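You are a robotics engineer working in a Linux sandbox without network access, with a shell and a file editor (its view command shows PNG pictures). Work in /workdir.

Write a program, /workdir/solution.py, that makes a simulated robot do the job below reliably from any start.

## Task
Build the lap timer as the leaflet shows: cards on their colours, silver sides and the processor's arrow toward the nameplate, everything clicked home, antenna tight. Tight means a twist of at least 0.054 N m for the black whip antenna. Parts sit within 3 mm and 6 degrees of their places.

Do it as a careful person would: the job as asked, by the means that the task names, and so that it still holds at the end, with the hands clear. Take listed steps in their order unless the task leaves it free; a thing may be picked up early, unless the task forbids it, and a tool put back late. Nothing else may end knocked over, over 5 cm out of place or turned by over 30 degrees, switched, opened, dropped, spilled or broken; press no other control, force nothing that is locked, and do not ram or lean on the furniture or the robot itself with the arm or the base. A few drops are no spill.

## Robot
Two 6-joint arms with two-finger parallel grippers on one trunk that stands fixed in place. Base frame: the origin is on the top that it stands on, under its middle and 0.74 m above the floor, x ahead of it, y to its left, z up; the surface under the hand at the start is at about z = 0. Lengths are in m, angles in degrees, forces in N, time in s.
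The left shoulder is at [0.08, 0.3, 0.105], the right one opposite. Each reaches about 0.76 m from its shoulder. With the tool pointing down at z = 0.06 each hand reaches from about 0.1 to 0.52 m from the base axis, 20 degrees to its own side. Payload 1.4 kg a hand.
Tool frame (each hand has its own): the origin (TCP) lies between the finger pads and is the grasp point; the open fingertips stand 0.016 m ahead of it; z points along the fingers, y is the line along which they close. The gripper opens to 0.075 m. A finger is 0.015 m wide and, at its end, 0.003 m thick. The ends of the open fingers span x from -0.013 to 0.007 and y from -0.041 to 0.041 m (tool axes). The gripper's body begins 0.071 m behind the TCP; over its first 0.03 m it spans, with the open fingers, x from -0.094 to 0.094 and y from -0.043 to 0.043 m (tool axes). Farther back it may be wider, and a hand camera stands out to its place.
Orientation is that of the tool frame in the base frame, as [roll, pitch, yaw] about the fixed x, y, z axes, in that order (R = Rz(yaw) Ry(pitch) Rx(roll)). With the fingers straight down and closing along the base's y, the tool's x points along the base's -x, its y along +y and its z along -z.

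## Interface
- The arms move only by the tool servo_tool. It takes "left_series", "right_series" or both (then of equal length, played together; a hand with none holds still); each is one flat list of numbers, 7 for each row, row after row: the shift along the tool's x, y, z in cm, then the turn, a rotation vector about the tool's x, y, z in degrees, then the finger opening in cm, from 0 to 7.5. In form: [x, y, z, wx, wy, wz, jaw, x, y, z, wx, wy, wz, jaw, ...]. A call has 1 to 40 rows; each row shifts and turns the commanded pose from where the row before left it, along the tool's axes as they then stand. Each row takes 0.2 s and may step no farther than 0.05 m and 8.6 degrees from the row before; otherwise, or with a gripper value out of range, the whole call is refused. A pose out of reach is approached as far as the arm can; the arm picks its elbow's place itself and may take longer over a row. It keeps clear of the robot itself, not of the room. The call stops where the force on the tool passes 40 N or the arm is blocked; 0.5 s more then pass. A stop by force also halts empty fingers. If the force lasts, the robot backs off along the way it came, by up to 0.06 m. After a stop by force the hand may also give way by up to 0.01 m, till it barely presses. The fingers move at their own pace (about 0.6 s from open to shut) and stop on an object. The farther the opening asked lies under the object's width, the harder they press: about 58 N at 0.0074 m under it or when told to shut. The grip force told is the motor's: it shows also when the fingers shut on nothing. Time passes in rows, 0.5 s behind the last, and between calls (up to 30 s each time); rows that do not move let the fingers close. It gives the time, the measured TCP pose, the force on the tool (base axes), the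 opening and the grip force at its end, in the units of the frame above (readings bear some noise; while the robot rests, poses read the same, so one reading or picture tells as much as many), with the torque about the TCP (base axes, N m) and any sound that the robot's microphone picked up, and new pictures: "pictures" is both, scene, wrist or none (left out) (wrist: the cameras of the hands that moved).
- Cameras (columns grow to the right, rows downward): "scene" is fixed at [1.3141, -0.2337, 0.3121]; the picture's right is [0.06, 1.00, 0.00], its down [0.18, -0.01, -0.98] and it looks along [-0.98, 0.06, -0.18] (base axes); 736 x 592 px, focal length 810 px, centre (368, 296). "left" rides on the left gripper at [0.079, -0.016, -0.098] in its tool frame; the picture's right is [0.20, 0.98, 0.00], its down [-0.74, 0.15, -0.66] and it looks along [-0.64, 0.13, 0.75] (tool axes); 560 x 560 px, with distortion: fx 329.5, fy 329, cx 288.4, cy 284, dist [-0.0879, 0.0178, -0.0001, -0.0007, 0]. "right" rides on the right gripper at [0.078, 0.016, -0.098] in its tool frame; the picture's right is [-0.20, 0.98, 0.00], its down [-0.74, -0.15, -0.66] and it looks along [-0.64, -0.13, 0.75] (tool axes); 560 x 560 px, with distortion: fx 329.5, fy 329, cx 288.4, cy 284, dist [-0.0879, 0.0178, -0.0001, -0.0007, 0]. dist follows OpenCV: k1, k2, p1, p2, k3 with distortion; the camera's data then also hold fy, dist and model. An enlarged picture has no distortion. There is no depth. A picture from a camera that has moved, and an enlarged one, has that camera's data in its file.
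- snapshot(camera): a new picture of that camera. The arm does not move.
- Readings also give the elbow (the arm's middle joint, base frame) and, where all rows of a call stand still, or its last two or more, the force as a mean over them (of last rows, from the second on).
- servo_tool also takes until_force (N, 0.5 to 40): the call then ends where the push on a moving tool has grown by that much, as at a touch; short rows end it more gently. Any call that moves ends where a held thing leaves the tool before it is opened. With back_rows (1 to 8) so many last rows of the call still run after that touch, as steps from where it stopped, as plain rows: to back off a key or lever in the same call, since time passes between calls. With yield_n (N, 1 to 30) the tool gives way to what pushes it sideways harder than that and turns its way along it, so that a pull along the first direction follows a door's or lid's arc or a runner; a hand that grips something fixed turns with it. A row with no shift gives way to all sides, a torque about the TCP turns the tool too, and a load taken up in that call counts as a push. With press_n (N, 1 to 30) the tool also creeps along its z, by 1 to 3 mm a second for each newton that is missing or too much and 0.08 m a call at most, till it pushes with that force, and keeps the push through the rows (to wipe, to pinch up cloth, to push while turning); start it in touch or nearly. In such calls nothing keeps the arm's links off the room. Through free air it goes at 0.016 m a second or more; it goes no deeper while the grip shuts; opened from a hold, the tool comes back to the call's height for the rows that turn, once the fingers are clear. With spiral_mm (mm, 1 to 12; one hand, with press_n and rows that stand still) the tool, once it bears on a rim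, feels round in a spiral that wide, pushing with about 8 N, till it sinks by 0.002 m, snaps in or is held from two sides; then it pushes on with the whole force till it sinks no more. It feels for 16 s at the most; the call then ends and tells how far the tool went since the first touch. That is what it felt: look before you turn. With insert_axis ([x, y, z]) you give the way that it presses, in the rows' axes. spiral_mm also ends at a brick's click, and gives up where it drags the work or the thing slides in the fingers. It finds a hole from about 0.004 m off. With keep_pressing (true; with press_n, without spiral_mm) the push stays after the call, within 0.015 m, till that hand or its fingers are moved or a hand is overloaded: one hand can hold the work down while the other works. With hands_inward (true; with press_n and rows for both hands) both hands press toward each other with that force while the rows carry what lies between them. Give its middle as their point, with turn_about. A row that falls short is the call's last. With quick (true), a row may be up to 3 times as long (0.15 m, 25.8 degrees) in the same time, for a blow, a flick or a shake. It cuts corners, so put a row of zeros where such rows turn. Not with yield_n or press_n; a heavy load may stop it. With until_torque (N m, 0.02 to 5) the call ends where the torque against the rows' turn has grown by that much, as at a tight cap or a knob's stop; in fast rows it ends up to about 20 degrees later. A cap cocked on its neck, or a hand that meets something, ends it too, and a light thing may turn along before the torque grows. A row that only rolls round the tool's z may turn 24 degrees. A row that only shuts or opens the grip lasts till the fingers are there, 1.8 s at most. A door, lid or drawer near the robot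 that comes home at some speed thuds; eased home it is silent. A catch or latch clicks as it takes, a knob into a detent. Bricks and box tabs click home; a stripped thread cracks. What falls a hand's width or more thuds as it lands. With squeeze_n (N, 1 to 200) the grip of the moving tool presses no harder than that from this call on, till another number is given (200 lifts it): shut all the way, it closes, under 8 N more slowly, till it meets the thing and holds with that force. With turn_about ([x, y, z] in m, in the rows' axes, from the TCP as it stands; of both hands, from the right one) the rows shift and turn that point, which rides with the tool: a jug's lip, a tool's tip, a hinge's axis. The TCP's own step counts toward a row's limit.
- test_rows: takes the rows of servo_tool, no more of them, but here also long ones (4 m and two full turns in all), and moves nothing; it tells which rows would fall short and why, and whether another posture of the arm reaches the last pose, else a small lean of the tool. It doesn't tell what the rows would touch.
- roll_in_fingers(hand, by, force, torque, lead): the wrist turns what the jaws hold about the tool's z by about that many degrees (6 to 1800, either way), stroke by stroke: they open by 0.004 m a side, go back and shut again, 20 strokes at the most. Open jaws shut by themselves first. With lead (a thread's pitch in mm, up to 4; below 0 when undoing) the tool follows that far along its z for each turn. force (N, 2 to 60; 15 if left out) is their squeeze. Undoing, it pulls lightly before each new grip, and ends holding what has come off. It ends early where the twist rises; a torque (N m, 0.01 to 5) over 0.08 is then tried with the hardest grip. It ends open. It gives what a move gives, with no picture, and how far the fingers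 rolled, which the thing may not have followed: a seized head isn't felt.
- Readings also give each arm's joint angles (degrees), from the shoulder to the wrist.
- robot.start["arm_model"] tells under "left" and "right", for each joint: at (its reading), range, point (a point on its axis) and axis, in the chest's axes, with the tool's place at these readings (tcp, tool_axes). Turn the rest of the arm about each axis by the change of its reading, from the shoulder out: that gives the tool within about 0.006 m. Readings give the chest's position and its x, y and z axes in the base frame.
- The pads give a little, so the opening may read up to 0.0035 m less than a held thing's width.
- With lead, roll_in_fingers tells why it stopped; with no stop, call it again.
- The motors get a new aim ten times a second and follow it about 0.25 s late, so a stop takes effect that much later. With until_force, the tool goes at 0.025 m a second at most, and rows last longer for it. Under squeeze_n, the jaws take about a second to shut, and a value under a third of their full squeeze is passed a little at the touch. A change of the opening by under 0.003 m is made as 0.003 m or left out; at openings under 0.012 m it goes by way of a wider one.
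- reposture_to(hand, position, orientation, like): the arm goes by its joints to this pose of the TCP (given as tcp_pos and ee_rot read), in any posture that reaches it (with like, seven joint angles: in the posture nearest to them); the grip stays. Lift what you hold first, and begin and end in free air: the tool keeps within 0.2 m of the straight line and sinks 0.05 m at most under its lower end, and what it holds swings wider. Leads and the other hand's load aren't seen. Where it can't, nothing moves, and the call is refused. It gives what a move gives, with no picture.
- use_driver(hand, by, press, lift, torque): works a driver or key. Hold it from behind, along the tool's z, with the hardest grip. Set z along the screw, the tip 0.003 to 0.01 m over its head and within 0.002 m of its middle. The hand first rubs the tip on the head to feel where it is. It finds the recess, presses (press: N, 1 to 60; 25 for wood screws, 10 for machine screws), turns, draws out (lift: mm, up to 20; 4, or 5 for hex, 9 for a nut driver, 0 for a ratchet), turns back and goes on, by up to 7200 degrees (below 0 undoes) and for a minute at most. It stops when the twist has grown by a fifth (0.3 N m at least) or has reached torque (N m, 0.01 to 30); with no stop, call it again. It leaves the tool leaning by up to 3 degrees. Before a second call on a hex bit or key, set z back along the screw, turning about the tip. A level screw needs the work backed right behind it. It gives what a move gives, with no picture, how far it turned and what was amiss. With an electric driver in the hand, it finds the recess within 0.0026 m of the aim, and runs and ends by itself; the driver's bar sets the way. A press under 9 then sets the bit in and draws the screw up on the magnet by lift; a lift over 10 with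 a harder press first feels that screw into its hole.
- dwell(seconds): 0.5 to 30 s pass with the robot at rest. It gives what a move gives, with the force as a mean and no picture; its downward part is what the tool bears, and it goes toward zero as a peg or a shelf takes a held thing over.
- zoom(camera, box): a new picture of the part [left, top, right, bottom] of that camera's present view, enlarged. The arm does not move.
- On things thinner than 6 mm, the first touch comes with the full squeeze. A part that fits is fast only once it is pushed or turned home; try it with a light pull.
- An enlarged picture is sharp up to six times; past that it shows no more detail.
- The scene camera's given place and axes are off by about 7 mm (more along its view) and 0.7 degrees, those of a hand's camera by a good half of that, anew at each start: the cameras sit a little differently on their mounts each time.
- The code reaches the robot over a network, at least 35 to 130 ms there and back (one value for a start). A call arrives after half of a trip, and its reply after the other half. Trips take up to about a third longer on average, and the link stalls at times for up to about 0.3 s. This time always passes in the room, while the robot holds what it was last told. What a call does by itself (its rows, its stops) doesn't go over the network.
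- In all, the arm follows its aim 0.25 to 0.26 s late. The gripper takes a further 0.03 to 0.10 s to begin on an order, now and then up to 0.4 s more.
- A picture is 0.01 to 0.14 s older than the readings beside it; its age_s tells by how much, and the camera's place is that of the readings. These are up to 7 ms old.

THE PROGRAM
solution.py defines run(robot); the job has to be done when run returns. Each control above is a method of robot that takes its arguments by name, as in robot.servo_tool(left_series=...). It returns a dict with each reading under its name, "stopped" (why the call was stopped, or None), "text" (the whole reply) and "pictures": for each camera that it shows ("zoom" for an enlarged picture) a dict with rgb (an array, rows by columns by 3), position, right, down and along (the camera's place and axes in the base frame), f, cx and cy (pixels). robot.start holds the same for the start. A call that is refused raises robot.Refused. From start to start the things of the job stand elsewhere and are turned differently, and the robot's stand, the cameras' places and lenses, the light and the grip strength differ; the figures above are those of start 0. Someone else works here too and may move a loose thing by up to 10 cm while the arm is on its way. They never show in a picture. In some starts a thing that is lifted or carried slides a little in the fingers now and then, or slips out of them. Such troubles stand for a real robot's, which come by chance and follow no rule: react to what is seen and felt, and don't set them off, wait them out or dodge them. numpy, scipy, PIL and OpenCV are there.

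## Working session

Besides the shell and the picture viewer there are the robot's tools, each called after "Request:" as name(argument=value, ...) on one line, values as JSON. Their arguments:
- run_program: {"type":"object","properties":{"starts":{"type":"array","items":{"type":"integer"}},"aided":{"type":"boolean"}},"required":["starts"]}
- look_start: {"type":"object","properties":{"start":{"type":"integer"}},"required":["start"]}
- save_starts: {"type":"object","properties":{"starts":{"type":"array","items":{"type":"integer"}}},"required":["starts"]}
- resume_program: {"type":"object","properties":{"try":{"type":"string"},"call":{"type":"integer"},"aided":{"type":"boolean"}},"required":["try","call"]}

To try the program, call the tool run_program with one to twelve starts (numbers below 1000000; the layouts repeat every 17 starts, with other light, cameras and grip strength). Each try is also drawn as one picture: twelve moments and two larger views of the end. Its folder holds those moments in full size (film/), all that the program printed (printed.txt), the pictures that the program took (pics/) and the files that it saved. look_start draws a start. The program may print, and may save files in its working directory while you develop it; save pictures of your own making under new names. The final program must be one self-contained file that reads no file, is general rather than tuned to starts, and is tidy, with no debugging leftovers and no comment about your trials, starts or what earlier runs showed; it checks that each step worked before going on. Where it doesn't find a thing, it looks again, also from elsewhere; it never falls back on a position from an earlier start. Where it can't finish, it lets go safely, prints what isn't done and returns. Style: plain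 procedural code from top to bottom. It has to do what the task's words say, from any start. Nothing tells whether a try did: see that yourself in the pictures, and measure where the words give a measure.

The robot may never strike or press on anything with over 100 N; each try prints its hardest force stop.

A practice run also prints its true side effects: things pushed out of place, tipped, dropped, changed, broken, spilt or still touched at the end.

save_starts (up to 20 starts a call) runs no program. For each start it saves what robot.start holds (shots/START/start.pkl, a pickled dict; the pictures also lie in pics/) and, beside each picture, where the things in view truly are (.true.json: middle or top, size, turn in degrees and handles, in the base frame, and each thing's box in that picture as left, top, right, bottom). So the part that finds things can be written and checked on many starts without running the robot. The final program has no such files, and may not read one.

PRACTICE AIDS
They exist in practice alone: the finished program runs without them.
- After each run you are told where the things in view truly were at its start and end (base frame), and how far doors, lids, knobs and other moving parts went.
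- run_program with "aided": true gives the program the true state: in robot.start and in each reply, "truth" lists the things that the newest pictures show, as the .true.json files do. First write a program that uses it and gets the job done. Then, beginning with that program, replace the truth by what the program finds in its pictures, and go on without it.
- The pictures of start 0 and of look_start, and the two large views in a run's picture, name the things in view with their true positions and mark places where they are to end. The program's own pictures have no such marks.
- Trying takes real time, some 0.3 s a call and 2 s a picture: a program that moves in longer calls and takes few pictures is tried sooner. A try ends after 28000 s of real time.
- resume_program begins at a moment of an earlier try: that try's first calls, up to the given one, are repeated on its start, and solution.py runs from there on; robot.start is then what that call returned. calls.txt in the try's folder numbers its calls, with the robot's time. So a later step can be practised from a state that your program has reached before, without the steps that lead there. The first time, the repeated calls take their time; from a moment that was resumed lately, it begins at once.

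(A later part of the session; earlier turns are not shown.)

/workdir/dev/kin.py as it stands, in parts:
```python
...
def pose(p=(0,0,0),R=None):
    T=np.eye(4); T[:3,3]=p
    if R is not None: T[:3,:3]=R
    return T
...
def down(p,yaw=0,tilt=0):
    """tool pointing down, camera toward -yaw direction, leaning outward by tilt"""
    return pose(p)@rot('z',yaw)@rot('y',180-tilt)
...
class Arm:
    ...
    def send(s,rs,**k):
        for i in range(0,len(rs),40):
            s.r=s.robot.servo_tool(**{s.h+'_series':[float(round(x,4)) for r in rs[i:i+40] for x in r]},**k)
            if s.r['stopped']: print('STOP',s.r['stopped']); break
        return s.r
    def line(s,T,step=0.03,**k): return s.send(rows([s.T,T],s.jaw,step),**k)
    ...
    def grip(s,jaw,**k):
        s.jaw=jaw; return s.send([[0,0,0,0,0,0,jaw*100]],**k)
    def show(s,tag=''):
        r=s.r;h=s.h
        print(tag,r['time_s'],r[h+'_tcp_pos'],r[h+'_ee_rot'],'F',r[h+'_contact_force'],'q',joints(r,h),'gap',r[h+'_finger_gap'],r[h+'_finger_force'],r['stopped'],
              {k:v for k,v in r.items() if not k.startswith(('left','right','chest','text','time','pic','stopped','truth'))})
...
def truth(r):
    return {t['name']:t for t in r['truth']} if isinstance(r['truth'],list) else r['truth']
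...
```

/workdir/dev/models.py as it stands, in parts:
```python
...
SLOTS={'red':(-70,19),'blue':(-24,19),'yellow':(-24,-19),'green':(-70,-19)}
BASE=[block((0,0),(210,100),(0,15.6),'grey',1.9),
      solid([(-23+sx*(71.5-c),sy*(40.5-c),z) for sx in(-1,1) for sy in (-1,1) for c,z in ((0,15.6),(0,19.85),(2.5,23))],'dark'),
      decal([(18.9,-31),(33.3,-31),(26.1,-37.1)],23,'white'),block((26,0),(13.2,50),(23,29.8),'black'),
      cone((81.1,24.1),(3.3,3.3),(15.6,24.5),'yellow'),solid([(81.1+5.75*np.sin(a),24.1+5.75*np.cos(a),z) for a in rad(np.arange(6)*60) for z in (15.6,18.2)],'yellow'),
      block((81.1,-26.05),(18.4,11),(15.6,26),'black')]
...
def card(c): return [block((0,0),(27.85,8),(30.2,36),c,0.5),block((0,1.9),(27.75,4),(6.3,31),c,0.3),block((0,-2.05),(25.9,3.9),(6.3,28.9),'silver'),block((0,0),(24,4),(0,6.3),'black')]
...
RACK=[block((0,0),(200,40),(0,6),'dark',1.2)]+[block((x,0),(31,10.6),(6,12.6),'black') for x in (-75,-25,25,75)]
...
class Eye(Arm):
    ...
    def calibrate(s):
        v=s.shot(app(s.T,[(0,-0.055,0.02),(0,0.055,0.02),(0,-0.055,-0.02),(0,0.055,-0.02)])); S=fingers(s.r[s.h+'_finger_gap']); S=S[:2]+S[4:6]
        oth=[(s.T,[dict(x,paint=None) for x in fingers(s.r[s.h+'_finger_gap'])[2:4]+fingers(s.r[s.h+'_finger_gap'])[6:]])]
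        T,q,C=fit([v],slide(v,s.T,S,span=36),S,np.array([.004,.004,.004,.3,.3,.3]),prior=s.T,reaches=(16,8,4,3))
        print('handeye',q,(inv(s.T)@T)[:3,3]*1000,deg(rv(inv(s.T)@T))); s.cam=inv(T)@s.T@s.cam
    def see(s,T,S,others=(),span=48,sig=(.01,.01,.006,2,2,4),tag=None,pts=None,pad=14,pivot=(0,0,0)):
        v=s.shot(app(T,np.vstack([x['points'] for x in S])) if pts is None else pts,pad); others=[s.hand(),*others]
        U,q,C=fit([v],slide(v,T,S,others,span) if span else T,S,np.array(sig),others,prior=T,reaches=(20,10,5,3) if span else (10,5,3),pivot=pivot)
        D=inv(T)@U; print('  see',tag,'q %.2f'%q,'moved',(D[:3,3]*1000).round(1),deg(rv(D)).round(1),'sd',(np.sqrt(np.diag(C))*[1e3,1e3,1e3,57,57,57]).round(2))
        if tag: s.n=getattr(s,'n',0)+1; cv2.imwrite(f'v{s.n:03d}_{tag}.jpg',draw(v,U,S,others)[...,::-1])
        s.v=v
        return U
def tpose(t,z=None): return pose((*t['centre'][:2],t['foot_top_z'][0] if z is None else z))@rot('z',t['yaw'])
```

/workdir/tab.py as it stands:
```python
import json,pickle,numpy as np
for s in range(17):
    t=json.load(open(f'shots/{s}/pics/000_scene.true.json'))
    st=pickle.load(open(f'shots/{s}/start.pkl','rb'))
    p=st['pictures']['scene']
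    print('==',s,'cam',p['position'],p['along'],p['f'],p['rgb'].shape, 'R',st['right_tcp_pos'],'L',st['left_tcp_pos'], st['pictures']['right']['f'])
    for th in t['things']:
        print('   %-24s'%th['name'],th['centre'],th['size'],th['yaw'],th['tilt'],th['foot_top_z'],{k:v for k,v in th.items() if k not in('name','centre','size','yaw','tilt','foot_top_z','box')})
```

```bash
cd /workdir; cat dev/vis.py dev/models.py; cat solution.py
```

```text
from kin import *
from itertools import product
from scipy.spatial import ConvexHull
HUES={'red':(-2,13,.22),'orange':(19,10,.3),'yellow':(47,14,.25),'green':(130,28,.17),'teal':(184,16,.2),'blue':(220,15,.27),'purple':(270,24,.22)}
GREYS={'black':0,'dark':0.5,'grey':2,'table':3,'white':3}
def solid(points,paint):
    points=np.array(points,float)/1000
    planes=np.unique(ConvexHull(points).equations.round(7),axis=0)
    return dict(points=points,planes=planes,paint=paint)
def block(centre,size,z,paint,bevel=0.0):
    mid=np.array([*centre,(z[0]+z[1])/2]); half=np.array([*size,z[1]-z[0]])/2
    cuts=bevel*(1-np.eye(3)) if bevel else np.zeros((1,3))
    return solid([mid+(half-c)*s for s in product((-1,1),repeat=3) for c in cuts],paint)
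def cone(centre,radii,z,paint,n=16):
    a=np.arange(n)*2*np.pi/n
    return solid([(centre[0]+r*np.cos(t),centre[1]+r*np.sin(t),h) for r,h in zip(radii,z) for t in a],paint)
def decal(xy,z,paint): return solid([(x,y,h) for x,y in xy for h in (z-0.02,z+0.03)],paint)
def prepare(p):
    rgb=p['rgb'].astype(np.float32)
    px=rgb[::4,::4].reshape(-1,3); v=px.mean(1)
    pale=px[(np.ptp(px,axis=1)<0.25*v)&(v>0.7*np.percentile(v,97))&(px.max(1)<253)]
    white=np.median(pale,0) if len(pale)>200 else np.full(3,200.)
    rgb=cv2.GaussianBlur(rgb*(white.mean()/white).astype(np.float32),(0,0),0.7)
    hue=cv2.cvtColor(rgb,cv2.COLOR_RGB2HSV)[...,0]; top=rgb.max(2); sat=(top-rgb.min(2))/(top+20)
    maps={k:np.clip((sat-s)/0.1+0.5,0,1)*np.clip((w-np.abs((hue-h+180)%360-180))/5+0.5,0,1) for k,(h,w,s) in HUES.items()}
    maps['light']=np.log((rgb.mean(2)+10)/(white.mean()+10))
    return dict(p,rgb=rgb,maps=maps,cam=cam(p),c=np.array([p['cx'],p['cy']]),white=white)
def project(v,P): return P[...,:2]/P[...,2:]*v['f']+v['c']
def cast(v,scene,px):
    d=np.c_[(px-v['c'])/v['f'],np.ones(len(px))]
    depth=np.full(len(px),np.inf); hit=np.full(len(px),-1)
    for i,(M,s) in enumerate(scene):
        n=s['planes'][:,:3]@M[:3,:3].T; off=s['planes'][:,3]-n@M[:3,3]
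        den=d@n.T; t=-off/np.where(den==0,1e-12,den)
        near=np.where(den<0,t,0).max(1); far=np.where(den>=0,t,np.inf).min(1)
        m=(near<far)&(near<depth); depth[m]=near[m]; hit[m]=i
    return hit,depth
def outline(v,T,solids,others=(),step=5):
    C=inv(v['cam']); scene=[(C@T,s) for s in solids]+[(C@U,s) for U,ss in others for s in ss]
    idx=[];N=[];P=[]
    for i,s in enumerate(solids):
        Q=app(C@T,s['points'])
        if Q[:,2].min()<0.01 or s['paint'] is None: continue
        u=project(v,Q); h=cv2.convexHull(u.astype(np.float32),returnPoints=False)[:,0]
        a=h; b=np.roll(h,-1); e=u[b]-u[a]; L=np.hypot(*e.T); cum=np.r_[0,np.cumsum(L)]
        at=np.arange(step/2,cum[-1],step); k=np.searchsorted(cum,at)-1; t=(at-cum[k])/L[k]
        t=t*Q[a[k],2]/(t*Q[a[k],2]+(1-t)*Q[b[k],2])
        P.append(s['points'][a[k]]*(1-t[:,None])+s['points'][b[k]]*t[:,None]); N.append(e[k][:,::-1]*(1,-1)/L[k,None])
        idx.append(np.c_[np.full(len(k),i),a[k],b[k],t])
    if not P: return None
    P=np.vstack(P);N=np.vstack(N);idx=np.vstack(idx); Q=app(C@T,P); u=project(v,Q)
    m=((u>4)&(u<np.array(v['rgb'].shape[1::-1])-5)).all(1); P,N,idx,Q,u=P[m],N[m],idx[m],Q[m],u[m]
    paints=np.array([s['paint'] or 'hidden' for M,s in scene]+['table'])
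    hin,din=cast(v,scene,u-1.5*N); hout,dout=cast(v,scene,u+2.5*N)
    own=paints[idx[:,0].astype(int)]; out=paints[hout]
    m=(paints[hin]==own)&(out!=own)&(dout>Q[:,2]*(1-6/v['f'])-0.001)&(din>Q[:,2]-0.03)&((hin==idx[:,0])|(din>Q[:,2]-0.002))
    cue=[];sign=[]
    for a,b in zip(own,out):
        if a in HUES: cue.append(a); sign.append(1)
        elif b in HUES: cue.append(b); sign.append(-1)
        else:
            d=GREYS.get(a,np.nan)-GREYS.get(b,np.nan); cue.append('light'); sign.append(2*np.sign(d) if abs(d)>=0.5 else 0)
    cue=np.array(cue); sign=np.array(sign,float); m&=sign!=0
    return dict(P=P[m],N=N[m],u=u[m],cue=cue[m],sign=sign[m],idx=idx[m])
def measure(v,o,reach):
    k=np.arange(-reach-4,reach+5); g=(o['u'][:,None]+o['N'][:,None]*k[:,None]).astype(np.float32)
    prof=np.zeros(g.shape[:2])
    for c in set(o['cue']):
        m=o['cue']==c; prof[m]=cv2.remap(v['maps'][c],g[m],None,cv2.INTER_LINEAR,borderMode=cv2.BORDER_REPLICATE)*o['sign'][m,None]
    stepv=((prof[:,:-4]+prof[:,1:-3]-prof[:,3:-1]-prof[:,4:])/2)[:,2:-2]
    best=np.argmax(np.tanh(stepv)*(1-0.4*(k[4:-4]/reach)**2),1); r=np.arange(len(best))
    rgb=cv2.remap(v['rgb'],g,None,cv2.INTER_LINEAR,borderMode=cv2.BORDER_REPLICATE)[r[:,None],best[:,None]+np.arange(1,8)]
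    d=rgb[:,0]-rgb[:,-1]; al=np.clip(((rgb-rgb[:,-1:])*d[:,None]).sum(2)/((d*d).sum(1)[:,None]+1e-3),0,1)
    gr=np.maximum(al[:,:-1]-al[:,1:],0)**2+1e-9
    return best-reach+gr@(np.arange(6)-2.5)/gr.sum(1),stepv[r,best]>0.3
def fit(views,T,solids,sigma,others=(),reaches=(24,12,6,3),pivot=(0,0,0),prior=None):
    """sigma: (3 shifts m, 3 turns deg) in the part's axes"""
    T0=T if prior is None else prior; W=1/np.r_[sigma[:3],rad(sigma[3:])]; piv=pose(pivot)
    for reach in reaches:
        found=[];total=0
        for v in views:
            o=outline(v,T,solids,others)
            if o is None or not len(o['P']): continue
            d,good=measure(v,o,reach); total+=len(d)
            found.append((v,o['P'][good],o['N'][good],((o['u']*o['N']).sum(1)+d)[good]))
        if sum(len(f[1]) for f in found)<12: return T,0.0,np.eye(6)
        for it in range(6):
            J=[];r=[]
            for v,P,N,goal in found:
                M=inv(v['cam'])@T; Q=app(M,P)
                g=(np.c_[N,-(N*Q[:,:2]).sum(1)/Q[:,2]]*v['f']/Q[:,2:])@M[:3,:3]
                J.append(np.c_[g,np.cross(P-pivot,g)]); r.append(goal-(project(v,Q)*N).sum(1))
            J=np.vstack(J); r=np.concatenate(r)
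            s=max(0.6,np.median(np.abs(r))*1.2,reach*0.5*0.7**it*(reach>3)); w=1/(1+(r/s)**2)**2/(3*s)**2
            D=inv(T@piv)@T0@piv; H=(J.T*w)@J+np.diag(W*W)
            x=np.linalg.solve(H,(J.T*w)@r+W*W*np.r_[D[:3,3],rv(D)])
            T=T@piv@exp(x[3:],x[:3])@inv(piv)
    return T,float((np.abs(r)<1.5).sum()/total),np.linalg.inv(H)
def draw(v,T,solids,others=(),scale=1,im=None):
    if im is None: im=cv2.resize(np.clip(v['rgb'],0,255).astype(np.uint8),None,fx=scale,fy=scale,interpolation=cv2.INTER_CUBIC)
    o=outline(v,T,solids,others,step=3)
    if o is not None and len(o['P']):
        d,g=measure(v,o,3)
        for u,dd,gg in zip(o['u'],d,g):
            cv2.circle(im,tuple(np.round(((u+0.5)*scale-0.5)*16).astype(int)),10,(0,255,255) if gg and abs(dd)<1.5 else (255,0,255),-1,cv2.LINE_AA,4)
    return im

def slide(v,T,solids,others=(),span=60):
    """shift the part across the view to where its outline fits best"""
    o=outline(v,T,solids,others,step=8)
    if o is None or len(o['P'])<8: return T
    stride=max(2,span//12); k=np.arange(-span,span+1,stride); shifts=np.array(list(product(k,k)))
    score=np.zeros(len(shifts))
    for c in set(o['cue']):
        m=o['cue']==c; blurred=cv2.blur(v['maps'][c],(stride|1,stride|1))
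        side=[cv2.remap(blurred,((o['u'][m]+d*o['N'][m])[:,None]+shifts).astype(np.float32),None,cv2.INTER_LINEAR,borderMode=cv2.BORDER_REPLICATE) for d in (-stride,stride)]
        score+=np.tanh((side[0]-side[1])*o['sign'][m,None]).sum(0)
    best=shifts[np.argmax(score*(1-0.1*(shifts**2).sum(1)/span**2))]
    depth=np.median(app(inv(v['cam'])@T,o['P'])[:,2])
    return pose(v['cam'][:3,:2]@best*depth/v['f'])@T
from vis import *
CAM0=pose((0.0785,0.0162,-0.0988),Rot.from_rotvec([-29.5,-36.23,96.84],degrees=True).as_matrix())
def mark(centre,size,z,paint): return block(centre,size,(z-0.02,z+0.03),paint)
SLOTS={'red':(-70,19),'blue':(-24,19),'yellow':(-24,-19),'green':(-70,-19)}
BASE=[block((0,0),(210,100),(0,15.6),'grey',1.9),
      solid([(-23+sx*(71.5-c),sy*(40.5-c),z) for sx in(-1,1) for sy in (-1,1) for c,z in ((0,15.6),(0,19.85),(2.5,23))],'dark'),
      decal([(18.9,-31),(33.3,-31),(26.1,-37.1)],23,'white'),block((26,0),(13.2,50),(23,29.8),'black'),
      cone((81.1,24.1),(3.3,3.3),(15.6,24.5),'yellow'),solid([(81.1+5.75*np.sin(a),24.1+5.75*np.cos(a),z) for a in rad(np.arange(6)*60) for z in (15.6,18.2)],'yellow'),
      block((81.1,-26.05),(18.4,11),(15.6,26),'black')]
BASE+=[mark((26.1+s*16.3,0),(0.64,59.6),23,'white') for s in(-1,1)]+[mark((26.1,s*29.8),(32.6,0.64),23,'white') for s in (-1,1)]
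for c,(x,y) in SLOTS.items(): BASE+=[mark((x,y-1.55),(38.1,25.15),23,c),block((x,y),(29.6,9.6),(23,29.8),'black')]
def card(c): return [block((0,0),(27.85,8),(30.2,36),c,0.5),block((0,1.9),(27.75,4),(6.3,31),c,0.3),block((0,-2.05),(25.9,3.9),(6.3,28.9),'silver'),block((0,0),(24,4),(0,6.3),'black')]
def shifted(solids,p): return [solid(s['points']*1000+p,s['paint']) for s in solids]
RACK=[block((0,0),(200,40),(0,6),'dark',1.2)]+[block((x,0),(31,10.6),(6,12.6),'black') for x in (-75,-25,25,75)]
PROC=[block((0,0),(29.8,56),(5.9,10.1),'purple',0.2),block((0,6),(30,35.7),(10.1,20),'black'),decal([(-8.2,-15),(8.2,-15),(0,-26.4)],10.1,'white'),block((0,0),(8,44),(0,5.9),'black')]
COVER=[block((0,0),(54.7,13.3),(52.5,70),'teal',1.9)]+[block((0,s*44),(150,0.85),(0,4.1),'dark') for s in (-1,1)]+[block((s*74.6,0),(0.85,88.8),(0,4.1),'dark') for s in (-1,1)]
STICK=[block((0,0),(17.5,8.8),(11.5,45),'orange',1.15),block((0,0),(12,4.5),(0,11.5),'silver')]
ANT=[cone((0,0),(8.05,8.05),(0,20.3),'black'),cone((0,0),(5.56,3.9),(20.3,106),'black')]
TRAY=[block((0,0),(200,66),(0,6.1),'dark',1.2),block((-5,0),(19.5,12.2),(6.1,18),'black'),block((58,0),(13.6,51.5),(6.1,12.9),'black')]
def fingers(gap,paint='black'):
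    L=[(16,-5.1,5.3,0.3,3),(6.2,-12.8,5.75,-0.1,4.5),(-12,-28.7,6.35,0.6,7.3),(-25,-40,6.35,1.2,13),(-45,-94,6.35,3,27)]
    return [solid([(x,s*(gap*500+y),z) for z,x0,x1,i,t in (a,b) for x,y in ((x0,i),(x0,i+2),(x1,i),(x1,t))],paint) for s in (-1,1) for a,b in zip(L[:-1],L[1:])]
class Eye(Arm):
    cam=CAM0
    def shot(s,pts=None,pad=12):
        if pts is None: box=[0,0,560,560]
        else:
            c=app(inv(s.T@s.cam),pts); x=c[:,:2]/c[:,2:]; r2=(x*x).sum(1)[:,None]; u=np.clip(x*(1-0.0879*r2+0.0178*r2*r2)*329.3+(288.4,284),0,560)
            h=min(max(np.ptp(u,axis=0).max()/2+pad,47),280); m=np.clip((u.min(0)+u.max(0))/2,h,560-h); box=[int(a) for a in (*(m-h),*(m+h))]
        v=prepare(s.robot.zoom(camera=s.h,box=box)['pictures']['zoom']); v['cam']=s.T@s.cam; return v
    def hand(s): return (s.T,fingers(s.r[s.h+'_finger_gap'],None))
    def calibrate(s):
        v=s.shot(app(s.T,[(0,-0.055,0.02),(0,0.055,0.02),(0,-0.055,-0.02),(0,0.055,-0.02)])); S=fingers(s.r[s.h+'_finger_gap']); S=S[:2]+S[4:6]
        oth=[(s.T,[dict(x,paint=None) for x in fingers(s.r[s.h+'_finger_gap'])[2:4]+fingers(s.r[s.h+'_finger_gap'])[6:]])]
        T,q,C=fit([v],slide(v,s.T,S,span=36),S,np.array([.004,.004,.004,.3,.3,.3]),prior=s.T,reaches=(16,8,4,3))
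        print('handeye',q,(inv(s.T)@T)[:3,3]*1000,deg(rv(inv(s.T)@T))); s.cam=inv(T)@s.T@s.cam
    def see(s,T,S,others=(),span=48,sig=(.01,.01,.006,2,2,4),tag=None,pts=None,pad=14,pivot=(0,0,0)):
        v=s.shot(app(T,np.vstack([x['points'] for x in S])) if pts is None else pts,pad); others=[s.hand(),*others]
        U,q,C=fit([v],slide(v,T,S,others,span) if span else T,S,np.array(sig),others,prior=T,reaches=(20,10,5,3) if span else (10,5,3),pivot=pivot)
        D=inv(T)@U; print('  see',tag,'q %.2f'%q,'moved',(D[:3,3]*1000).round(1),deg(rv(D)).round(1),'sd',(np.sqrt(np.diag(C))*[1e3,1e3,1e3,57,57,57]).round(2))
        if tag: s.n=getattr(s,'n',0)+1; cv2.imwrite(f'v{s.n:03d}_{tag}.jpg',draw(v,U,S,others)[...,::-1])
        s.v=v
        return U
def tpose(t,z=None): return pose((*t['centre'][:2],t['foot_top_z'][0] if z is None else z))@rot('z',t['yaw'])
import sys; sys.path.insert(0,'/workdir/dev')
from models import *
np.set_printoptions(precision=3,suppress=True)
def run(robot):
    tr=truth(robot.start); a=Eye(robot)
    a.calibrate()
    B=tpose(tr['timer base'])
    G=down((-0.024,0,0.024+0.016*np.cos(rad(20))),0,20)   # grasp in base frame
    G=down((0.026,0,0.040),-90,15)
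    a.jaw=0.035
    a.go(pose((0,0,0.06))@B@G); B=a.see(B,BASE,tag='base')
    a.go(pose((0,0,0.02))@B@G); B=a.see(B,BASE,tag='base')
    a.line(B@G); a.line(B@G); a.show('at')
    a.grip(0); a.show('gripped'); B=a.see(B,BASE,tag='base',span=24)
    H=inv(a.T)@B
    a.line(pose((0,0,0.03))@a.T,step=0.01); a.show('lifted'); print(robot.dwell(seconds=1)['right_contact_force'])
    a.see(a.T@H,BASE,tag='held',span=24)
    goal=pose((0.40,-0.28,0))@rot('z',40)
    a.go(pose((0,0,0.03))@goal@inv(H)); a.show('carried')
    a.see(a.T@H,BASE,tag='held',span=24)
    a.line(pose((0,0,-0.006))@goal@inv(H),step=0.01,until_force=5); a.show('down')
    a.grip(0.035); a.line(pose((0,0,0.05))@a.T)
    a.see(goal,BASE,tag='base')
```

View /workdir/start0/pics/000_scene.png

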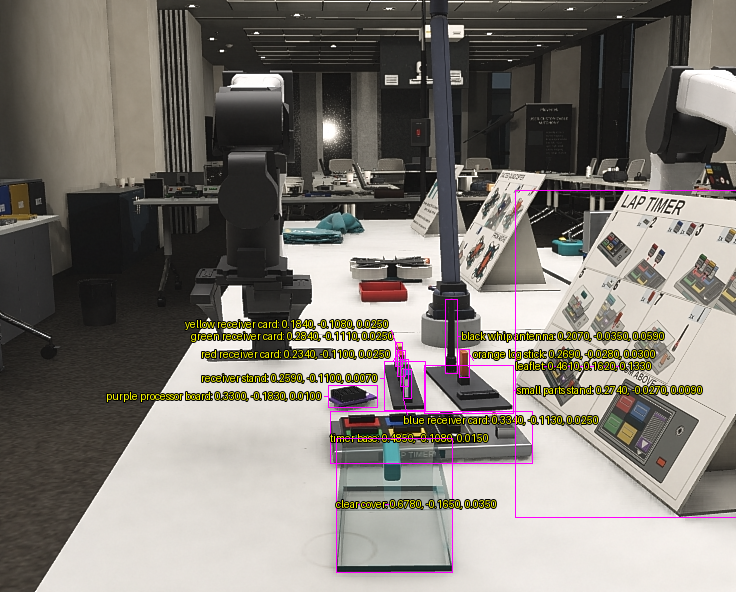

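```bash
cd /workdir; python3 tab.py | head -150; ls pics | head -50; cat runs/007_start0/printed.txt
```

```text
== 0 cam [ 1.3141 -0.2337  0.3121] [-0.9823  0.0637 -0.1761] 809.9 (592, 736, 3) R [0.398, -0.2969, 0.1177] L [0.3964, 0.2964, 0.1099] 329.5
   timer base               [0.485, -0.108, 0.015] [0.21, 0.1, 0.03] 91.0 0 [0.0, 0.03] {}
   red receiver card        [0.234, -0.11, 0.025] [0.028, 0.008, 0.036] -2.0 0 [0.007, 0.043] {}
   blue receiver card       [0.334, -0.113, 0.025] [0.028, 0.008, 0.036] -2.0 0 [0.007, 0.043] {}
   green receiver card      [0.284, -0.111, 0.025] [0.028, 0.008, 0.036] -2.0 0 [0.007, 0.043] {}
   yellow receiver card     [0.184, -0.108, 0.025] [0.028, 0.008, 0.036] -2.0 0 [0.007, 0.043] {}
   purple processor board   [0.33, -0.183, 0.01] [0.03, 0.056, 0.02] -152.0 0 [0.0, 0.02] {}
   clear cover              [0.678, -0.165, 0.035] [0.15, 0.088, 0.07] 176.0 0 [0.0, 0.07] {}
   orange log stick         [0.269, -0.028, 0.03] [0.018, 0.009, 0.045] 6.0 0 [0.007, 0.052] {}
   black whip antenna       [0.207, -0.035, 0.059] [0.016, 0.016, 0.106] 96.0 0 [0.006, 0.112] {}
   leaflet                  [0.461, 0.162, 0.133] [0.42, 0.193, 0.265] 6.0 0 [0.0, 0.265] {}
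   receiver stand           [0.259, -0.11, 0.007] [0.2, 0.04, 0.013] -2.0 0 [0.0, 0.013] {}
   small parts stand        [0.274, -0.027, 0.009] [0.2, 0.066, 0.018] 6.0 0 [0.0, 0.018] {}
== 1 cam [ 1.5652 -0.7698  0.5379] [-0.8363  0.4455 -0.3196] 813.3 (592, 736, 3) R [0.396, -0.2965, 0.1195] L [0.3969, 0.2971, 0.112] 329.5
   timer base               [0.567, -0.139, 0.015] [0.21, 0.1, 0.03] 69.0 0 [0.0, 0.03] {}
   red receiver card        [0.216, -0.172, 0.025] [0.028, 0.008, 0.036] 11.0 0 [0.007, 0.043] {}
   blue receiver card       [0.314, -0.154, 0.025] [0.028, 0.008, 0.036] 11.0 0 [0.007, 0.043] {}
   green receiver card      [0.265, -0.163, 0.025] [0.028, 0.008, 0.036] 11.0 0 [0.007, 0.043] {}
   yellow receiver card     [0.167, -0.181, 0.025] [0.028, 0.008, 0.036] 11.0 0 [0.007, 0.043] {}
   purple processor board   [0.355, -0.043, 0.014] [0.03, 0.056, 0.02] -40.0 49 [-0.004, 0.032] {}
   clear cover              [0.808, -0.15, 0.035] [0.15, 0.088, 0.07] -23.0 0 [0.0, 0.07] {}
   orange log stick         [0.26, 0.0, 0.03] [0.018, 0.009, 0.045] -1.0 0 [0.007, 0.052] {}
   black whip antenna       [0.197, 0.001, 0.059] [0.016, 0.016, 0.106] 89.0 0 [0.006, 0.112] {}
   leaflet                  [0.51, 0.166, 0.133] [0.42, 0.193, 0.265] 1.0 0 [0.0, 0.265] {}
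   receiver stand           [0.24, -0.167, 0.007] [0.2, 0.04, 0.013] 11.0 0 [0.0, 0.013] {}
   small parts stand        [0.265, 0.0, 0.009] [0.2, 0.066, 0.018] -1.0 0 [0.0, 0.018] {}
== 2 cam [ 1.203  -0.4284  0.4839] [-0.8408  0.3343 -0.4257] 717.9 (592, 736, 3) R [0.3972, -0.2967, 0.1183] L [0.3043, 0.298, 0.1342] 329.5
   timer base               [0.556, -0.188, 0.015] [0.21, 0.1, 0.03] -95.0 0 [0.0, 0.03] {}
   red receiver card        [0.22, -0.141, 0.025] [0.028, 0.008, 0.036] -38.0 0 [0.007, 0.043] {}
   blue receiver card       [0.298, -0.203, 0.025] [0.028, 0.008, 0.036] -38.0 0 [0.007, 0.043] {}
   green receiver card      [0.259, -0.172, 0.025] [0.028, 0.008, 0.036] -38.0 0 [0.007, 0.043] {}
   yellow receiver card     [0.18, -0.11, 0.025] [0.028, 0.008, 0.036] -38.0 0 [0.007, 0.043] {}
   purple processor board   [0.131, 0.009, 0.01] [0.03, 0.056, 0.02] -78.0 0 [0.0, 0.02] {}
   clear cover              [0.771, 0.002, 0.035] [0.15, 0.088, 0.07] -179.0 0 [0.0, 0.07] {}
   orange log stick         [0.309, 0.014, 0.03] [0.018, 0.009, 0.045] -4.0 0 [0.007, 0.052] {}
   black whip antenna       [0.246, 0.019, 0.059] [0.016, 0.016, 0.106] 87.0 0 [0.006, 0.112] {}
   leaflet                  [0.407, 0.19, 0.133] [0.42, 0.193, 0.265] 12.0 0 [0.0, 0.265] {}
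   receiver stand           [0.239, -0.156, 0.007] [0.2, 0.04, 0.013] -38.0 0 [0.0, 0.013] {}
   small parts stand        [0.314, 0.014, 0.009] [0.2, 0.066, 0.018] -4.0 0 [0.0, 0.018] {}
== 3 cam [-1.0903  1.5732  0.6805] [ 0.598  -0.7663 -0.2348] 813.3 (592, 736, 3) R [0.3955, -0.2975, 0.1206] L [0.3948, 0.2964, 0.1128] 329.5
   timer base               [0.277, -0.2, 0.015] [0.21, 0.1, 0.03] -179.0 0 [0.0, 0.03] {}
   red receiver card        [0.149, 0.066, 0.025] [0.028, 0.008, 0.036] -65.0 0 [0.007, 0.043] {}
   blue receiver card       [0.192, -0.025, 0.025] [0.028, 0.008, 0.036] -65.0 0 [0.007, 0.043] {}
   green receiver card      [0.17, 0.02, 0.025] [0.028, 0.008, 0.036] -65.0 0 [0.007, 0.043] {}
   yellow receiver card     [0.128, 0.111, 0.025] [0.028, 0.008, 0.036] -65.0 0 [0.007, 0.043] {}
   purple processor board   [0.396, -0.082, 0.01] [0.03, 0.056, 0.02] -161.0 0 [0.0, 0.02] {}
   clear cover              [0.196, -0.448, 0.035] [0.15, 0.088, 0.07] -84.0 0 [0.0, 0.07] {}
   orange log stick         [0.319, 0.134, 0.03] [0.018, 0.009, 0.045] -86.0 0 [0.007, 0.052] {}
   black whip antenna       [0.314, 0.197, 0.059] [0.016, 0.016, 0.106] 4.0 0 [0.006, 0.112] {}
   small parts stand        [0.319, 0.129, 0.009] [0.2, 0.066, 0.018] -86.0 0 [0.0, 0.018] {}
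   leaflet                  [0.552, -0.126, 0.133] [0.42, 0.193, 0.265] -85.0 0 [0.0, 0.265] {}
   receiver stand           [0.16, 0.043, 0.007] [0.2, 0.04, 0.013] -65.0 0 [0.0, 0.013] {}
   wire reel                [0.63, -0.62, 0.013] [0.056, 0.055, 0.026] -10.0 0 [0.0, 0.026] {}
== 4 cam [ 1.2515 -0.6021  0.5111] [-0.7898  0.4442 -0.423 ] 768.4 (592, 736, 3) R [0.3961, -0.2963, 0.1195] L [0.2926, 0.3745, 0.1281] 329.5
   timer base               [0.552, -0.232, 0.015] [0.21, 0.1, 0.03] -110.0 0 [0.0, 0.03] {}
   red receiver card        [0.275, -0.204, 0.025] [0.028, 0.008, 0.036] 2.0 0 [0.007, 0.043] {}
   blue receiver card       [0.375, -0.201, 0.025] [0.028, 0.008, 0.036] 2.0 0 [0.007, 0.043] {}
   green receiver card      [0.325, -0.202, 0.025] [0.028, 0.008, 0.036] 2.0 0 [0.007, 0.043] {}
   yellow receiver card     [0.225, -0.205, 0.025] [0.028, 0.008, 0.036] 2.0 0 [0.007, 0.043] {}
   purple processor board   [0.506, -0.057, 0.01] [0.03, 0.056, 0.02] 84.0 0 [0.0, 0.02] {}
   clear cover              [0.774, -0.128, 0.035] [0.15, 0.088, 0.07] -49.0 0 [0.0, 0.07] {}
   orange log stick         [0.33, -0.011, 0.03] [0.018, 0.009, 0.045] -12.0 0 [0.007, 0.052] {}
   black whip antenna       [0.268, 0.003, 0.059] [0.016, 0.016, 0.106] 78.0 0 [0.006, 0.112] {}
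   receiver stand           [0.3, -0.203, 0.007] [0.2, 0.04, 0.013] 2.0 0 [0.0, 0.013] {}
   hex driver               [0.126, 0.48, 0.009] [0.172, 0.017, 0.017] -179.0 0 [0.0, 0.017] {}
   hex driver               [0.126, 0.52, 0.009] [0.172, 0.017, 0.017] 180.0 0 [0.0, 0.017] {}
   hex driver               [0.126, 0.56, 0.009] [0.172, 0.017, 0.017] 180.0 0 [0.0, 0.017] {}
   leaflet                  [0.53, 0.229, 0.133] [0.42, 0.193, 0.265] -2.0 0 [0.0, 0.265] {}
   small parts stand        [0.334, -0.012, 0.009] [0.2, 0.066, 0.018] -12.0 0 [0.0, 0.018] {}
== 5 cam [ 1.2094 -0.6359  0.4159] [-0.8006  0.5266 -0.286 ] 694.1 (592, 736, 3) R [0.398, -0.2968, 0.1161] L [0.3053, 0.2965, 0.1311] 329.5
   timer base               [0.475, -0.076, 0.015] [0.21, 0.1, 0.03] 76.0 0 [0.0, 0.03] {}
   red receiver card        [0.221, -0.184, 0.025] [0.028, 0.008, 0.036] 13.0 0 [0.007, 0.043] {}
   blue receiver card       [0.319, -0.161, 0.025] [0.028, 0.008, 0.036] 13.0 0 [0.007, 0.043] {}
   green receiver card      [0.27, -0.172, 0.025] [0.028, 0.008, 0.036] 13.0 0 [0.007, 0.043] {}
   yellow receiver card     [0.173, -0.196, 0.025] [0.028, 0.008, 0.036] 13.0 0 [0.007, 0.043] {}
   purple processor board   [0.292, 0.028, 0.013] [0.03, 0.056, 0.02] 138.0 10 [-0.002, 0.029] {}
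   clear cover              [0.74, -0.047, 0.035] [0.15, 0.088, 0.07] -135.0 0 [0.0, 0.07] {}
   orange log stick         [0.21, 0.002, 0.03] [0.018, 0.009, 0.045] -19.0 0 [0.007, 0.052] {}
   black whip antenna       [0.151, 0.022, 0.059] [0.016, 0.016, 0.106] 71.0 0 [0.006, 0.112] {}
   receiver stand           [0.246, -0.178, 0.007] [0.2, 0.04, 0.013] 13.0 0 [0.0, 0.013] {}
   hex driver               [0.126, 0.48, 0.009] [0.172, 0.017, 0.017] -179.0 0 [0.0, 0.017] {}
   hex driver               [0.126, 0.52, 0.009] [0.172, 0.017, 0.017] 180.0 0 [0.0, 0.017] {}
   leaflet                  [0.618, 0.217, 0.133] [0.42, 0.193, 0.265] -12.0 0 [0.0, 0.265] {}
   hex driver               [0.126, 0.56, 0.009] [0.172, 0.017, 0.017] 180.0 0 [0.0, 0.017] {}
   small parts stand        [0.215, 0.001, 0.009] [0.2, 0.066, 0.018] -19.0 0 [0.0, 0.018] {}
== 6 cam [ 1.2615 -0.3559  0.3731] [-0.8923  0.3659 -0.2645] 721.5 (592, 736, 3) R [0.3974, -0.2965, 0.1185] L [0.2899, 0.3755, 0.1473] 329.5
   timer base               [0.451, -0.111, 0.015] [0.21, 0.1, 0.03] -47.0 0 [0.0, 0.03] {}
   red receiver card        [0.183, -0.078, 0.025] [0.028, 0.008, 0.036] -18.0 0 [0.007, 0.043] {}
   blue receiver card       [0.278, -0.109, 0.025] [0.028, 0.008, 0.036] -18.0 0 [0.007, 0.043] {}
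   green receiver card      [0.23, -0.093, 0.025] [0.028, 0.008, 0.036] -18.0 0 [0.007, 0.043] {}
   yellow receiver card     [0.135, -0.062, 0.025] [0.028, 0.008, 0.036] -18.0 0 [0.007, 0.043] {}
   purple processor board   [0.218, 0.195, 0.01] [0.03, 0.056, 0.02] 99.0 0 [0.0, 0.02] {}
   clear cover              [0.759, 0.055, 0.035] [0.15, 0.088, 0.07] 175.0 0 [0.0, 0.07] {}
   orange log stick         [0.188, 0.028, 0.03] [0.018, 0.009, 0.045] -6.0 0 [0.007, 0.052] {}
   black whip antenna       [0.126, 0.035, 0.059] [0.016, 0.016, 0.106] 84.0 0 [0.006, 0.112] {}
   leaflet                  [0.545, 0.274, 0.133] [0.42, 0.193, 0.265] 10.0 0 [0.0, 0.265] {}
   receiver stand           [0.206, -0.086, 0.007] [0.2, 0.04, 0.013] -18.0 0 [0.0, 0.013] {}
   small parts stand        [0.193, 0.028, 0.009] [0.2, 0.066, 0.018] -6.0 0 [0.0, 0.018] {}
== 7 cam [ 1.3004 -0.3738  0.3563] [-0.9217  0.2576 -0.29  ] 735.3 (592, 736, 3) R [0.3987, -0.2963, 0.1168] L [0.3973, 0.2962, 0.1093] 329.5
   timer base               [0.745, -0.085, 0.015] [0.21, 0.1, 0.03] 45.0 0 [0.0, 0.03] {}
   red receiver card        [0.271, -0.148, 0.025] [0.028, 0.008, 0.036] -14.0 0 [0.007, 0.043] {}
   blue receiver card       [0.368, -0.172, 0.025] [0.028, 0.008, 0.036] -14.0 0 [0.007, 0.043] {}
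   green receiver card      [0.319, -0.16, 0.025] [0.028, 0.008, 0.036] -14.0 0 [0.007, 0.043] {}
   yellow receiver card     [0.222, -0.136, 0.025] [0.028, 0.008, 0.036] -14.0 0 [0.007, 0.043] {}
   purple processor board   [0.114, 0.076, 0.01] [0.03, 0.056, 0.02] 76.0 0 [0.0, 0.02] {}
   clear cover              [0.496, -0.211, 0.035] [0.15, 0.088, 0.07] -129.0 0 [0.0, 0.07] {}
   orange log stick         [0.295, -0.025, 0.03] [0.018, 0.009, 0.045] 12.0 0 [0.007, 0.052] {}
   black whip antenna       [0.233, -0.039, 0.059] [0.016, 0.016, 0.106] 102.0 0 [0.006, 0.112] {}
   leaflet                  [0.507, 0.192, 0.133] [0.42, 0.193, 0.265] 9.0 0 [0.0, 0.265] {}
   receiver stand           [0.295, -0.154, 0.007] [0.2, 0.04, 0.013] -14.0 0 [0.0, 0.013] {}
   small parts stand        [0.3, -0.024, 0.009] [0.2, 0.066, 0.018] 12.0 0 [0.0, 0.018] {}
== 8 cam [ 1.3197 -0.2834  0.4314] [-0.9321  0.2065 -0.2975] 730.3 (592, 736, 3) R [0.3975, -0.2966, 0.1181] L [0.2933, 0.3751, 0.1161] 329.5
   timer base               [0.494, 0.046, 0.015] [0.21, 0.1, 0.03] -5.0 0 [0.0, 0.03] {}
   red receiver card        [0.256, -0.198, 0.025] [0.028, 0.008, 0.036] 27.0 0 [0.007, 0.043] {}
   blue receiver card       [0.345, -0.152, 0.025] [0.028, 0.008, 0.036] 27.0 0 [0.007, 0.043] {}
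   green receiver card      [0.301, -0.175, 0.025] [0.028, 0.008, 0.036] 27.0 0 [0.007, 0.043] {}
   yellow receiver card     [0.212, -0.222, 0.025] [0.028, 0.008, 0.036] 27.0 0 [0.007, 0.043] {}
   purple processor board   [0.442, -0.124, 0.01] [0.03, 0.056, 0.02] 20.0 0 [0.0, 0.02] {}
   clear cover              [0.534, -0.133, 0.035] [0.15, 0.088, 0.07] 83.0 0 [0.0, 0.07] {}
   orange log stick         [0.252, -0.022, 0.03] [0.018, 0.009, 0.045] 4.0 0 [0.007, 0.052] {}
   black whip antenna       [0.19, -0.026, 0.059] [0.016, 0.016, 0.106] 94.0 0 [0.006, 0.112] {}
   receiver stand           [0.278, -0.187, 0.007] [0.2, 0.04, 0.013] 27.0 0 [0.0, 0.013] {}
   hex driver               [0.126, 0.48, 0.009] [0.172, 0.017, 0.017] -179.0 0 [0.0, 0.017] {}
   hex driver               [0.126, 0.52, 0.009] [0.172, 0.017, 0.017] 180.0 0 [0.0, 0.017] {}
   leaflet                  [0.576, 0.24, 0.133] [0.42, 0.193, 0.265] 1.0 0 [0.0, 0.265] {}
   small parts stand        [0.257, -0.021, 0.009] [0.2, 0.066, 0.018] 4.0 0 [0.0, 0.018] {}
== 9 cam [ 1.6042 -0.5603  0.4144] [-0.8998  0.3825 -0.2096] 813.3 (592, 736, 3) R [0.3972, -0.2968, 0.1184] L [0.2914, 0.3758, 0.1309] 329.5
   timer base               [0.506, -0.045, 0.015] [0.21, 0.1, 0.03] 180.0 0 [0.0, 0.03] {}
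   red receiver card        [0.211, -0.153, 0.025] [0.028, 0.008, 0.036] 18.0 0 [0.007, 0.043] {}
   blue receiver card       [0.306, -0.122, 0.025] [0.028, 0.008, 0.036] 18.0 0 [0.007, 0.043] {}
   green receiver card      [0.258, -0.137, 0.025] [0.028, 0.008, 0.036] 18.0 0 [0.007, 0.043] {}
   yellow receiver card     [0.163, -0.169, 0.025] [0.028, 0.008, 0.036] 18.0 0 [0.007, 0.043] {}
   purple processor board   [0.365, 0.079, 0.01] [0.03, 0.056, 0.02] 0.0 0 [0.0, 0.02] {}
   clear cover              [0.768, 0.018, 0.035] [0.15, 0.088, 0.07] -99.0 0 [0.0, 0.07] {}
   orange log stick         [0.181, 0.017, 0.03] [0.018, 0.009, 0.045] -6.0 0 [0.007, 0.052] {}
   black whip antenna       [0.118, 0.023, 0.059] [0.016, 0.016, 0.106] 84.0 0 [0.006, 0.112] {}
   receiver stand           [0.235, -0.145, 0.007] [0.2, 0.04, 0.013] 18.0 0 [0.0, 0.013] {}
   leaflet                  [0.549, 0.289, 0.133] [0.42, 0.193, 0.265] 6.0 0 [0.0, 0.265] {}
   small parts stand        [0.186, 0.016, 0.009] [0.2, 0.066, 0.018] -6.0 0 [0.0, 0.018] {}
== 10 cam [ 1.2255 -0.331   0.5235] [-0.8276  0.3187 -0.4621] 643.1 (592, 736, 3) R [0.3965, -0.2962, 0.1195] L [0.2924, 0.3764, 0.1197] 329.5
   timer base               [0.467, 0.031, 0.015] [0.21, 0.1, 0.03] 10.0 0 [0.0, 0.03] {}
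   red receiver card        [0.301, -0.133, 0.025] [0.028, 0.008, 0.036] 30.0 0 [0.007, 0.043] {}
   blue receiver card       [0.388, -0.083, 0.025] [0.028, 0.008, 0.036] 30.0 0 [0.007, 0.043] {}
   green receiver card      [0.344, -0.108, 0.025] [0.028, 0.008, 0.036] 30.0 0 [0.007, 0.043] {}
   yellow receiver card     [0.258, -0.158, 0.025] [0.028, 0.008, 0.036] 30.0 0 [0.007, 0.043] {}
   purple processor board   [0.482, -0.122, 0.01] [0.03, 0.056, 0.02] -83.0 0 [0.0, 0.02] {}
   clear cover              [0.695, -0.113, 0.035] [0.15, 0.088, 0.07] -50.0 0 [0.0, 0.07] {}
   orange log stick         [0.203, 0.082, 0.03] [0.018, 0.009, 0.045] 36.0 0 [0.007, 0.052] {}
   black whip antenna       [0.152, 0.045, 0.059] [0.016, 0.016, 0.106] 126.0 0 [0.006, 0.112] {}
   receiver stand           [0.323, -0.12, 0.007] [0.2, 0.04, 0.013] 30.0 0 [0.0, 0.013] {}
a.png
b.png
sheet0.png
sheet12.png
sheet6.png
handeye 0.6580645161290323 [-3.11   2.76   1.225] [ 0.092  0.017 -0.075]
  see base q 0.77 moved [ 8.9 -1.5  1.4] [-1.4 -2.6 -1.4] sd [0.07 0.12 0.14 0.14 0.11 0.08]
  see base q 0.74 moved [-3.   0.4  0.7] [ 0.  -0.3 -0.1] sd [0.07 0.13 0.11 0.16 0.1  0.1 ]
at 7.4 [0.4853, -0.0778, 0.0438] [176.6, 16.2, 178.9] F [7.2, 5.6, -1.0] q [26.8 42.8 63.7 57.5 94.5 26.7] gap 0.035 0.1 None {}
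gripped 8.6 [0.4853, -0.0786, 0.043] [176.9, 16.3, 179.0] F [2.9, 2.1, 0.1] q [26.8 42.7 64.1 57.3 94.7 26.7] gap 0.0136 57.9 None {}
  see base q 0.75 moved [-0.4  0.7 -0.1] [0.3 0.1 0. ] sd [0.07 0.12 0.1  0.14 0.09 0.1 ]
lifted 10.1 [0.4778, -0.0798, 0.0466] [177.5, 13.0, 179.2] F [-4.9, -2.4, -10.6] q [26.7 44.6 59.8 62.9 93.7 26.8] gap 0.0137 58.4 None {}
[-2.1, -0.8, -9.9]
  see held q 0.72 moved [ 0.2 -0.3 -0.3] [-0.5 -0.4 -0. ] sd [0.07 0.12 0.1  0.14 0.09 0.1 ]
carried 15.0 [0.4215, -0.2624, 0.0697] [179.1, 15.1, 129.7] F [4.8, 1.7, -7.9] q [  5.8  17.7  95.7  57.3 101.9  55. ] gap 0.0136 57.8 None {}
  see held q 0.69 moved [ 0.2 -0.3 -0.3] [-0.5 -0.5 -0. ] sd [0.07 0.13 0.1  0.16 0.1  0.1 ]
STOP stopped in row 4 (right hand): the force on the tool changed by as much as was asked; the commanded pose now lies on the row's line, as far along as the tool got
down 17.2 [0.4189, -0.2621, 0.042] [179.4, 14.4, 129.4] F [-1.6, 0.1, -6.2] q [  5.7  19.  100.3  52.2 101.6  55.4] gap 0.0137 58.2 stopped in row 4 (right hand): the force on the tool changed by as much as was asked; the commanded pose now lies on the row's line, as far along as the tool got {}
  see base q 0.77 moved [4.2 3.2 0.6] [ 0.  -2.5 -0.7] sd [0.07 0.11 0.13 0.14 0.11 0.08]
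```

```bash
cd /workdir; cat runs/007_start0/calls.txt | cut -c1-150 | tail -8; cat > solution.py <<'EOF'
import sys; sys.path.insert(0,'/workdir/dev')
from models import *
np.set_printoptions(precision=3,suppress=True,linewidth=200)
def run(robot):
    a=Eye(robot); a.r=robot.servo_tool(right_series=[0,0,0,0,0,0,7.5],pictures='scene'); tr=truth(a.r)
    a.calibrate()
    B=tpose(tr['timer base'])
    for c,G,mode in (('red',down((0,0,0.036+0.016-0.012),0),'press'),('blue',down((0,0,0.036+0.016-0.012),90),'spiral')):
        C=tpose(tr[c+' receiver card']); R=tpose(tr['receiver stand'])
        a.jaw=0.03 if c=='red' else 0.04
        a.go(pose((0,0,0.03))@C@G); 
        oth=[(R,RACK)]+[(tpose(tr[k+' receiver card']),card(k)) for k in SLOTS if k!=c]
        C2=a.see(C,card(c),others=[],tag='card',pivot=(0,0,0.03),sig=(.01,.01,.01,2,2,4))
        C=C2
        a.line(pose((0,0,0.012))@C@G); C=a.see(C,card(c),tag='card',pivot=(0,0,0.03),sig=(.005,.005,.005,2,2,4),span=24)
        a.line(C@G); a.show('at'); C=a.see(C,card(c),tag='card',pivot=(0,0,0.03),sig=(.003,.003,.003,1,1,2),span=0)
        a.grip(0); a.show('grip'); C=a.see(C,card(c),tag='card',pivot=(0,0,0.03),sig=(.003,.003,.003,1,1,2),span=0)
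        H=inv(a.T)@C
        for i in range(3):
            a.send([[0,0,-0.5,0,0,0,0]]); a.show('pull')
        a.send([[0,0,-2,0,0,0,0]]*2); a.show('up')
        H=inv(a.T)@a.see(a.T@H,card(c),tag='held',pivot=(0,0,0.03),sig=(.003,.003,.003,2,2,2),span=0)
        print('H',(inv(G@H))[:3,3]*1000,deg(rv(G@H)))
        S=pose((SLOTS[c][0]/1000,SLOTS[c][1]/1000,0.030))
        a.go(pose((0,0,0.04))@B@S@inv(H)); B=a.see(B,BASE,tag='base',others=[(a.T@H,card(c))])
        a.line(pose((0,0,0.005))@B@S@inv(H)); B=a.see(B,BASE,tag='base',others=[(a.T@H,card(c))],span=24)
        a.line(pose((0,0,0.003))@B@S@inv(H)); B=a.see(B,BASE,tag='base',others=[(a.T@H,card(c))],span=0)
        def rel(tag):
            C=a.see(a.T@H,card(c),tag=tag,pivot=(0,0,0.03),sig=(.003,.003,.003,2,2,2),span=0,others=[(B,BASE)])
            B2=a.see(B,BASE,tag=tag,others=[(C,card(c))],span=0)
            D=inv(B2@S)@C; print(tag,'rel',D[:3,3]*1000,deg(rv(D)))
        rel('before'); a.show('before')
        if mode=='press':
            for n in (3,10,20,30):
                a.send([[0,0,0,0,0,0,0]]*10,press_n=n); a.show('press'); print(a.r['text'][:300]); rel('press')
        else:
            a.send([[0,0,0,0,0,0,0]]*5,press_n=25,spiral_mm=4); a.show('spiral'); print(a.r['text']); rel('spiral')
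        a.grip(0.03 if c=='red' else 0.04); a.show('open'); rel('open')
        a.send([[0,0,-2,0,0,0,a.jaw*100]]*2)
EOF
```

```text
14 11.8 s zoom
15 14.2 s servo_tool
16 15.0 s servo_tool
17 15.1 s zoom
18 17.2 s servo_tool
19 18.2 s servo_tool
20 19.2 s servo_tool
21 19.3 s zoom
```

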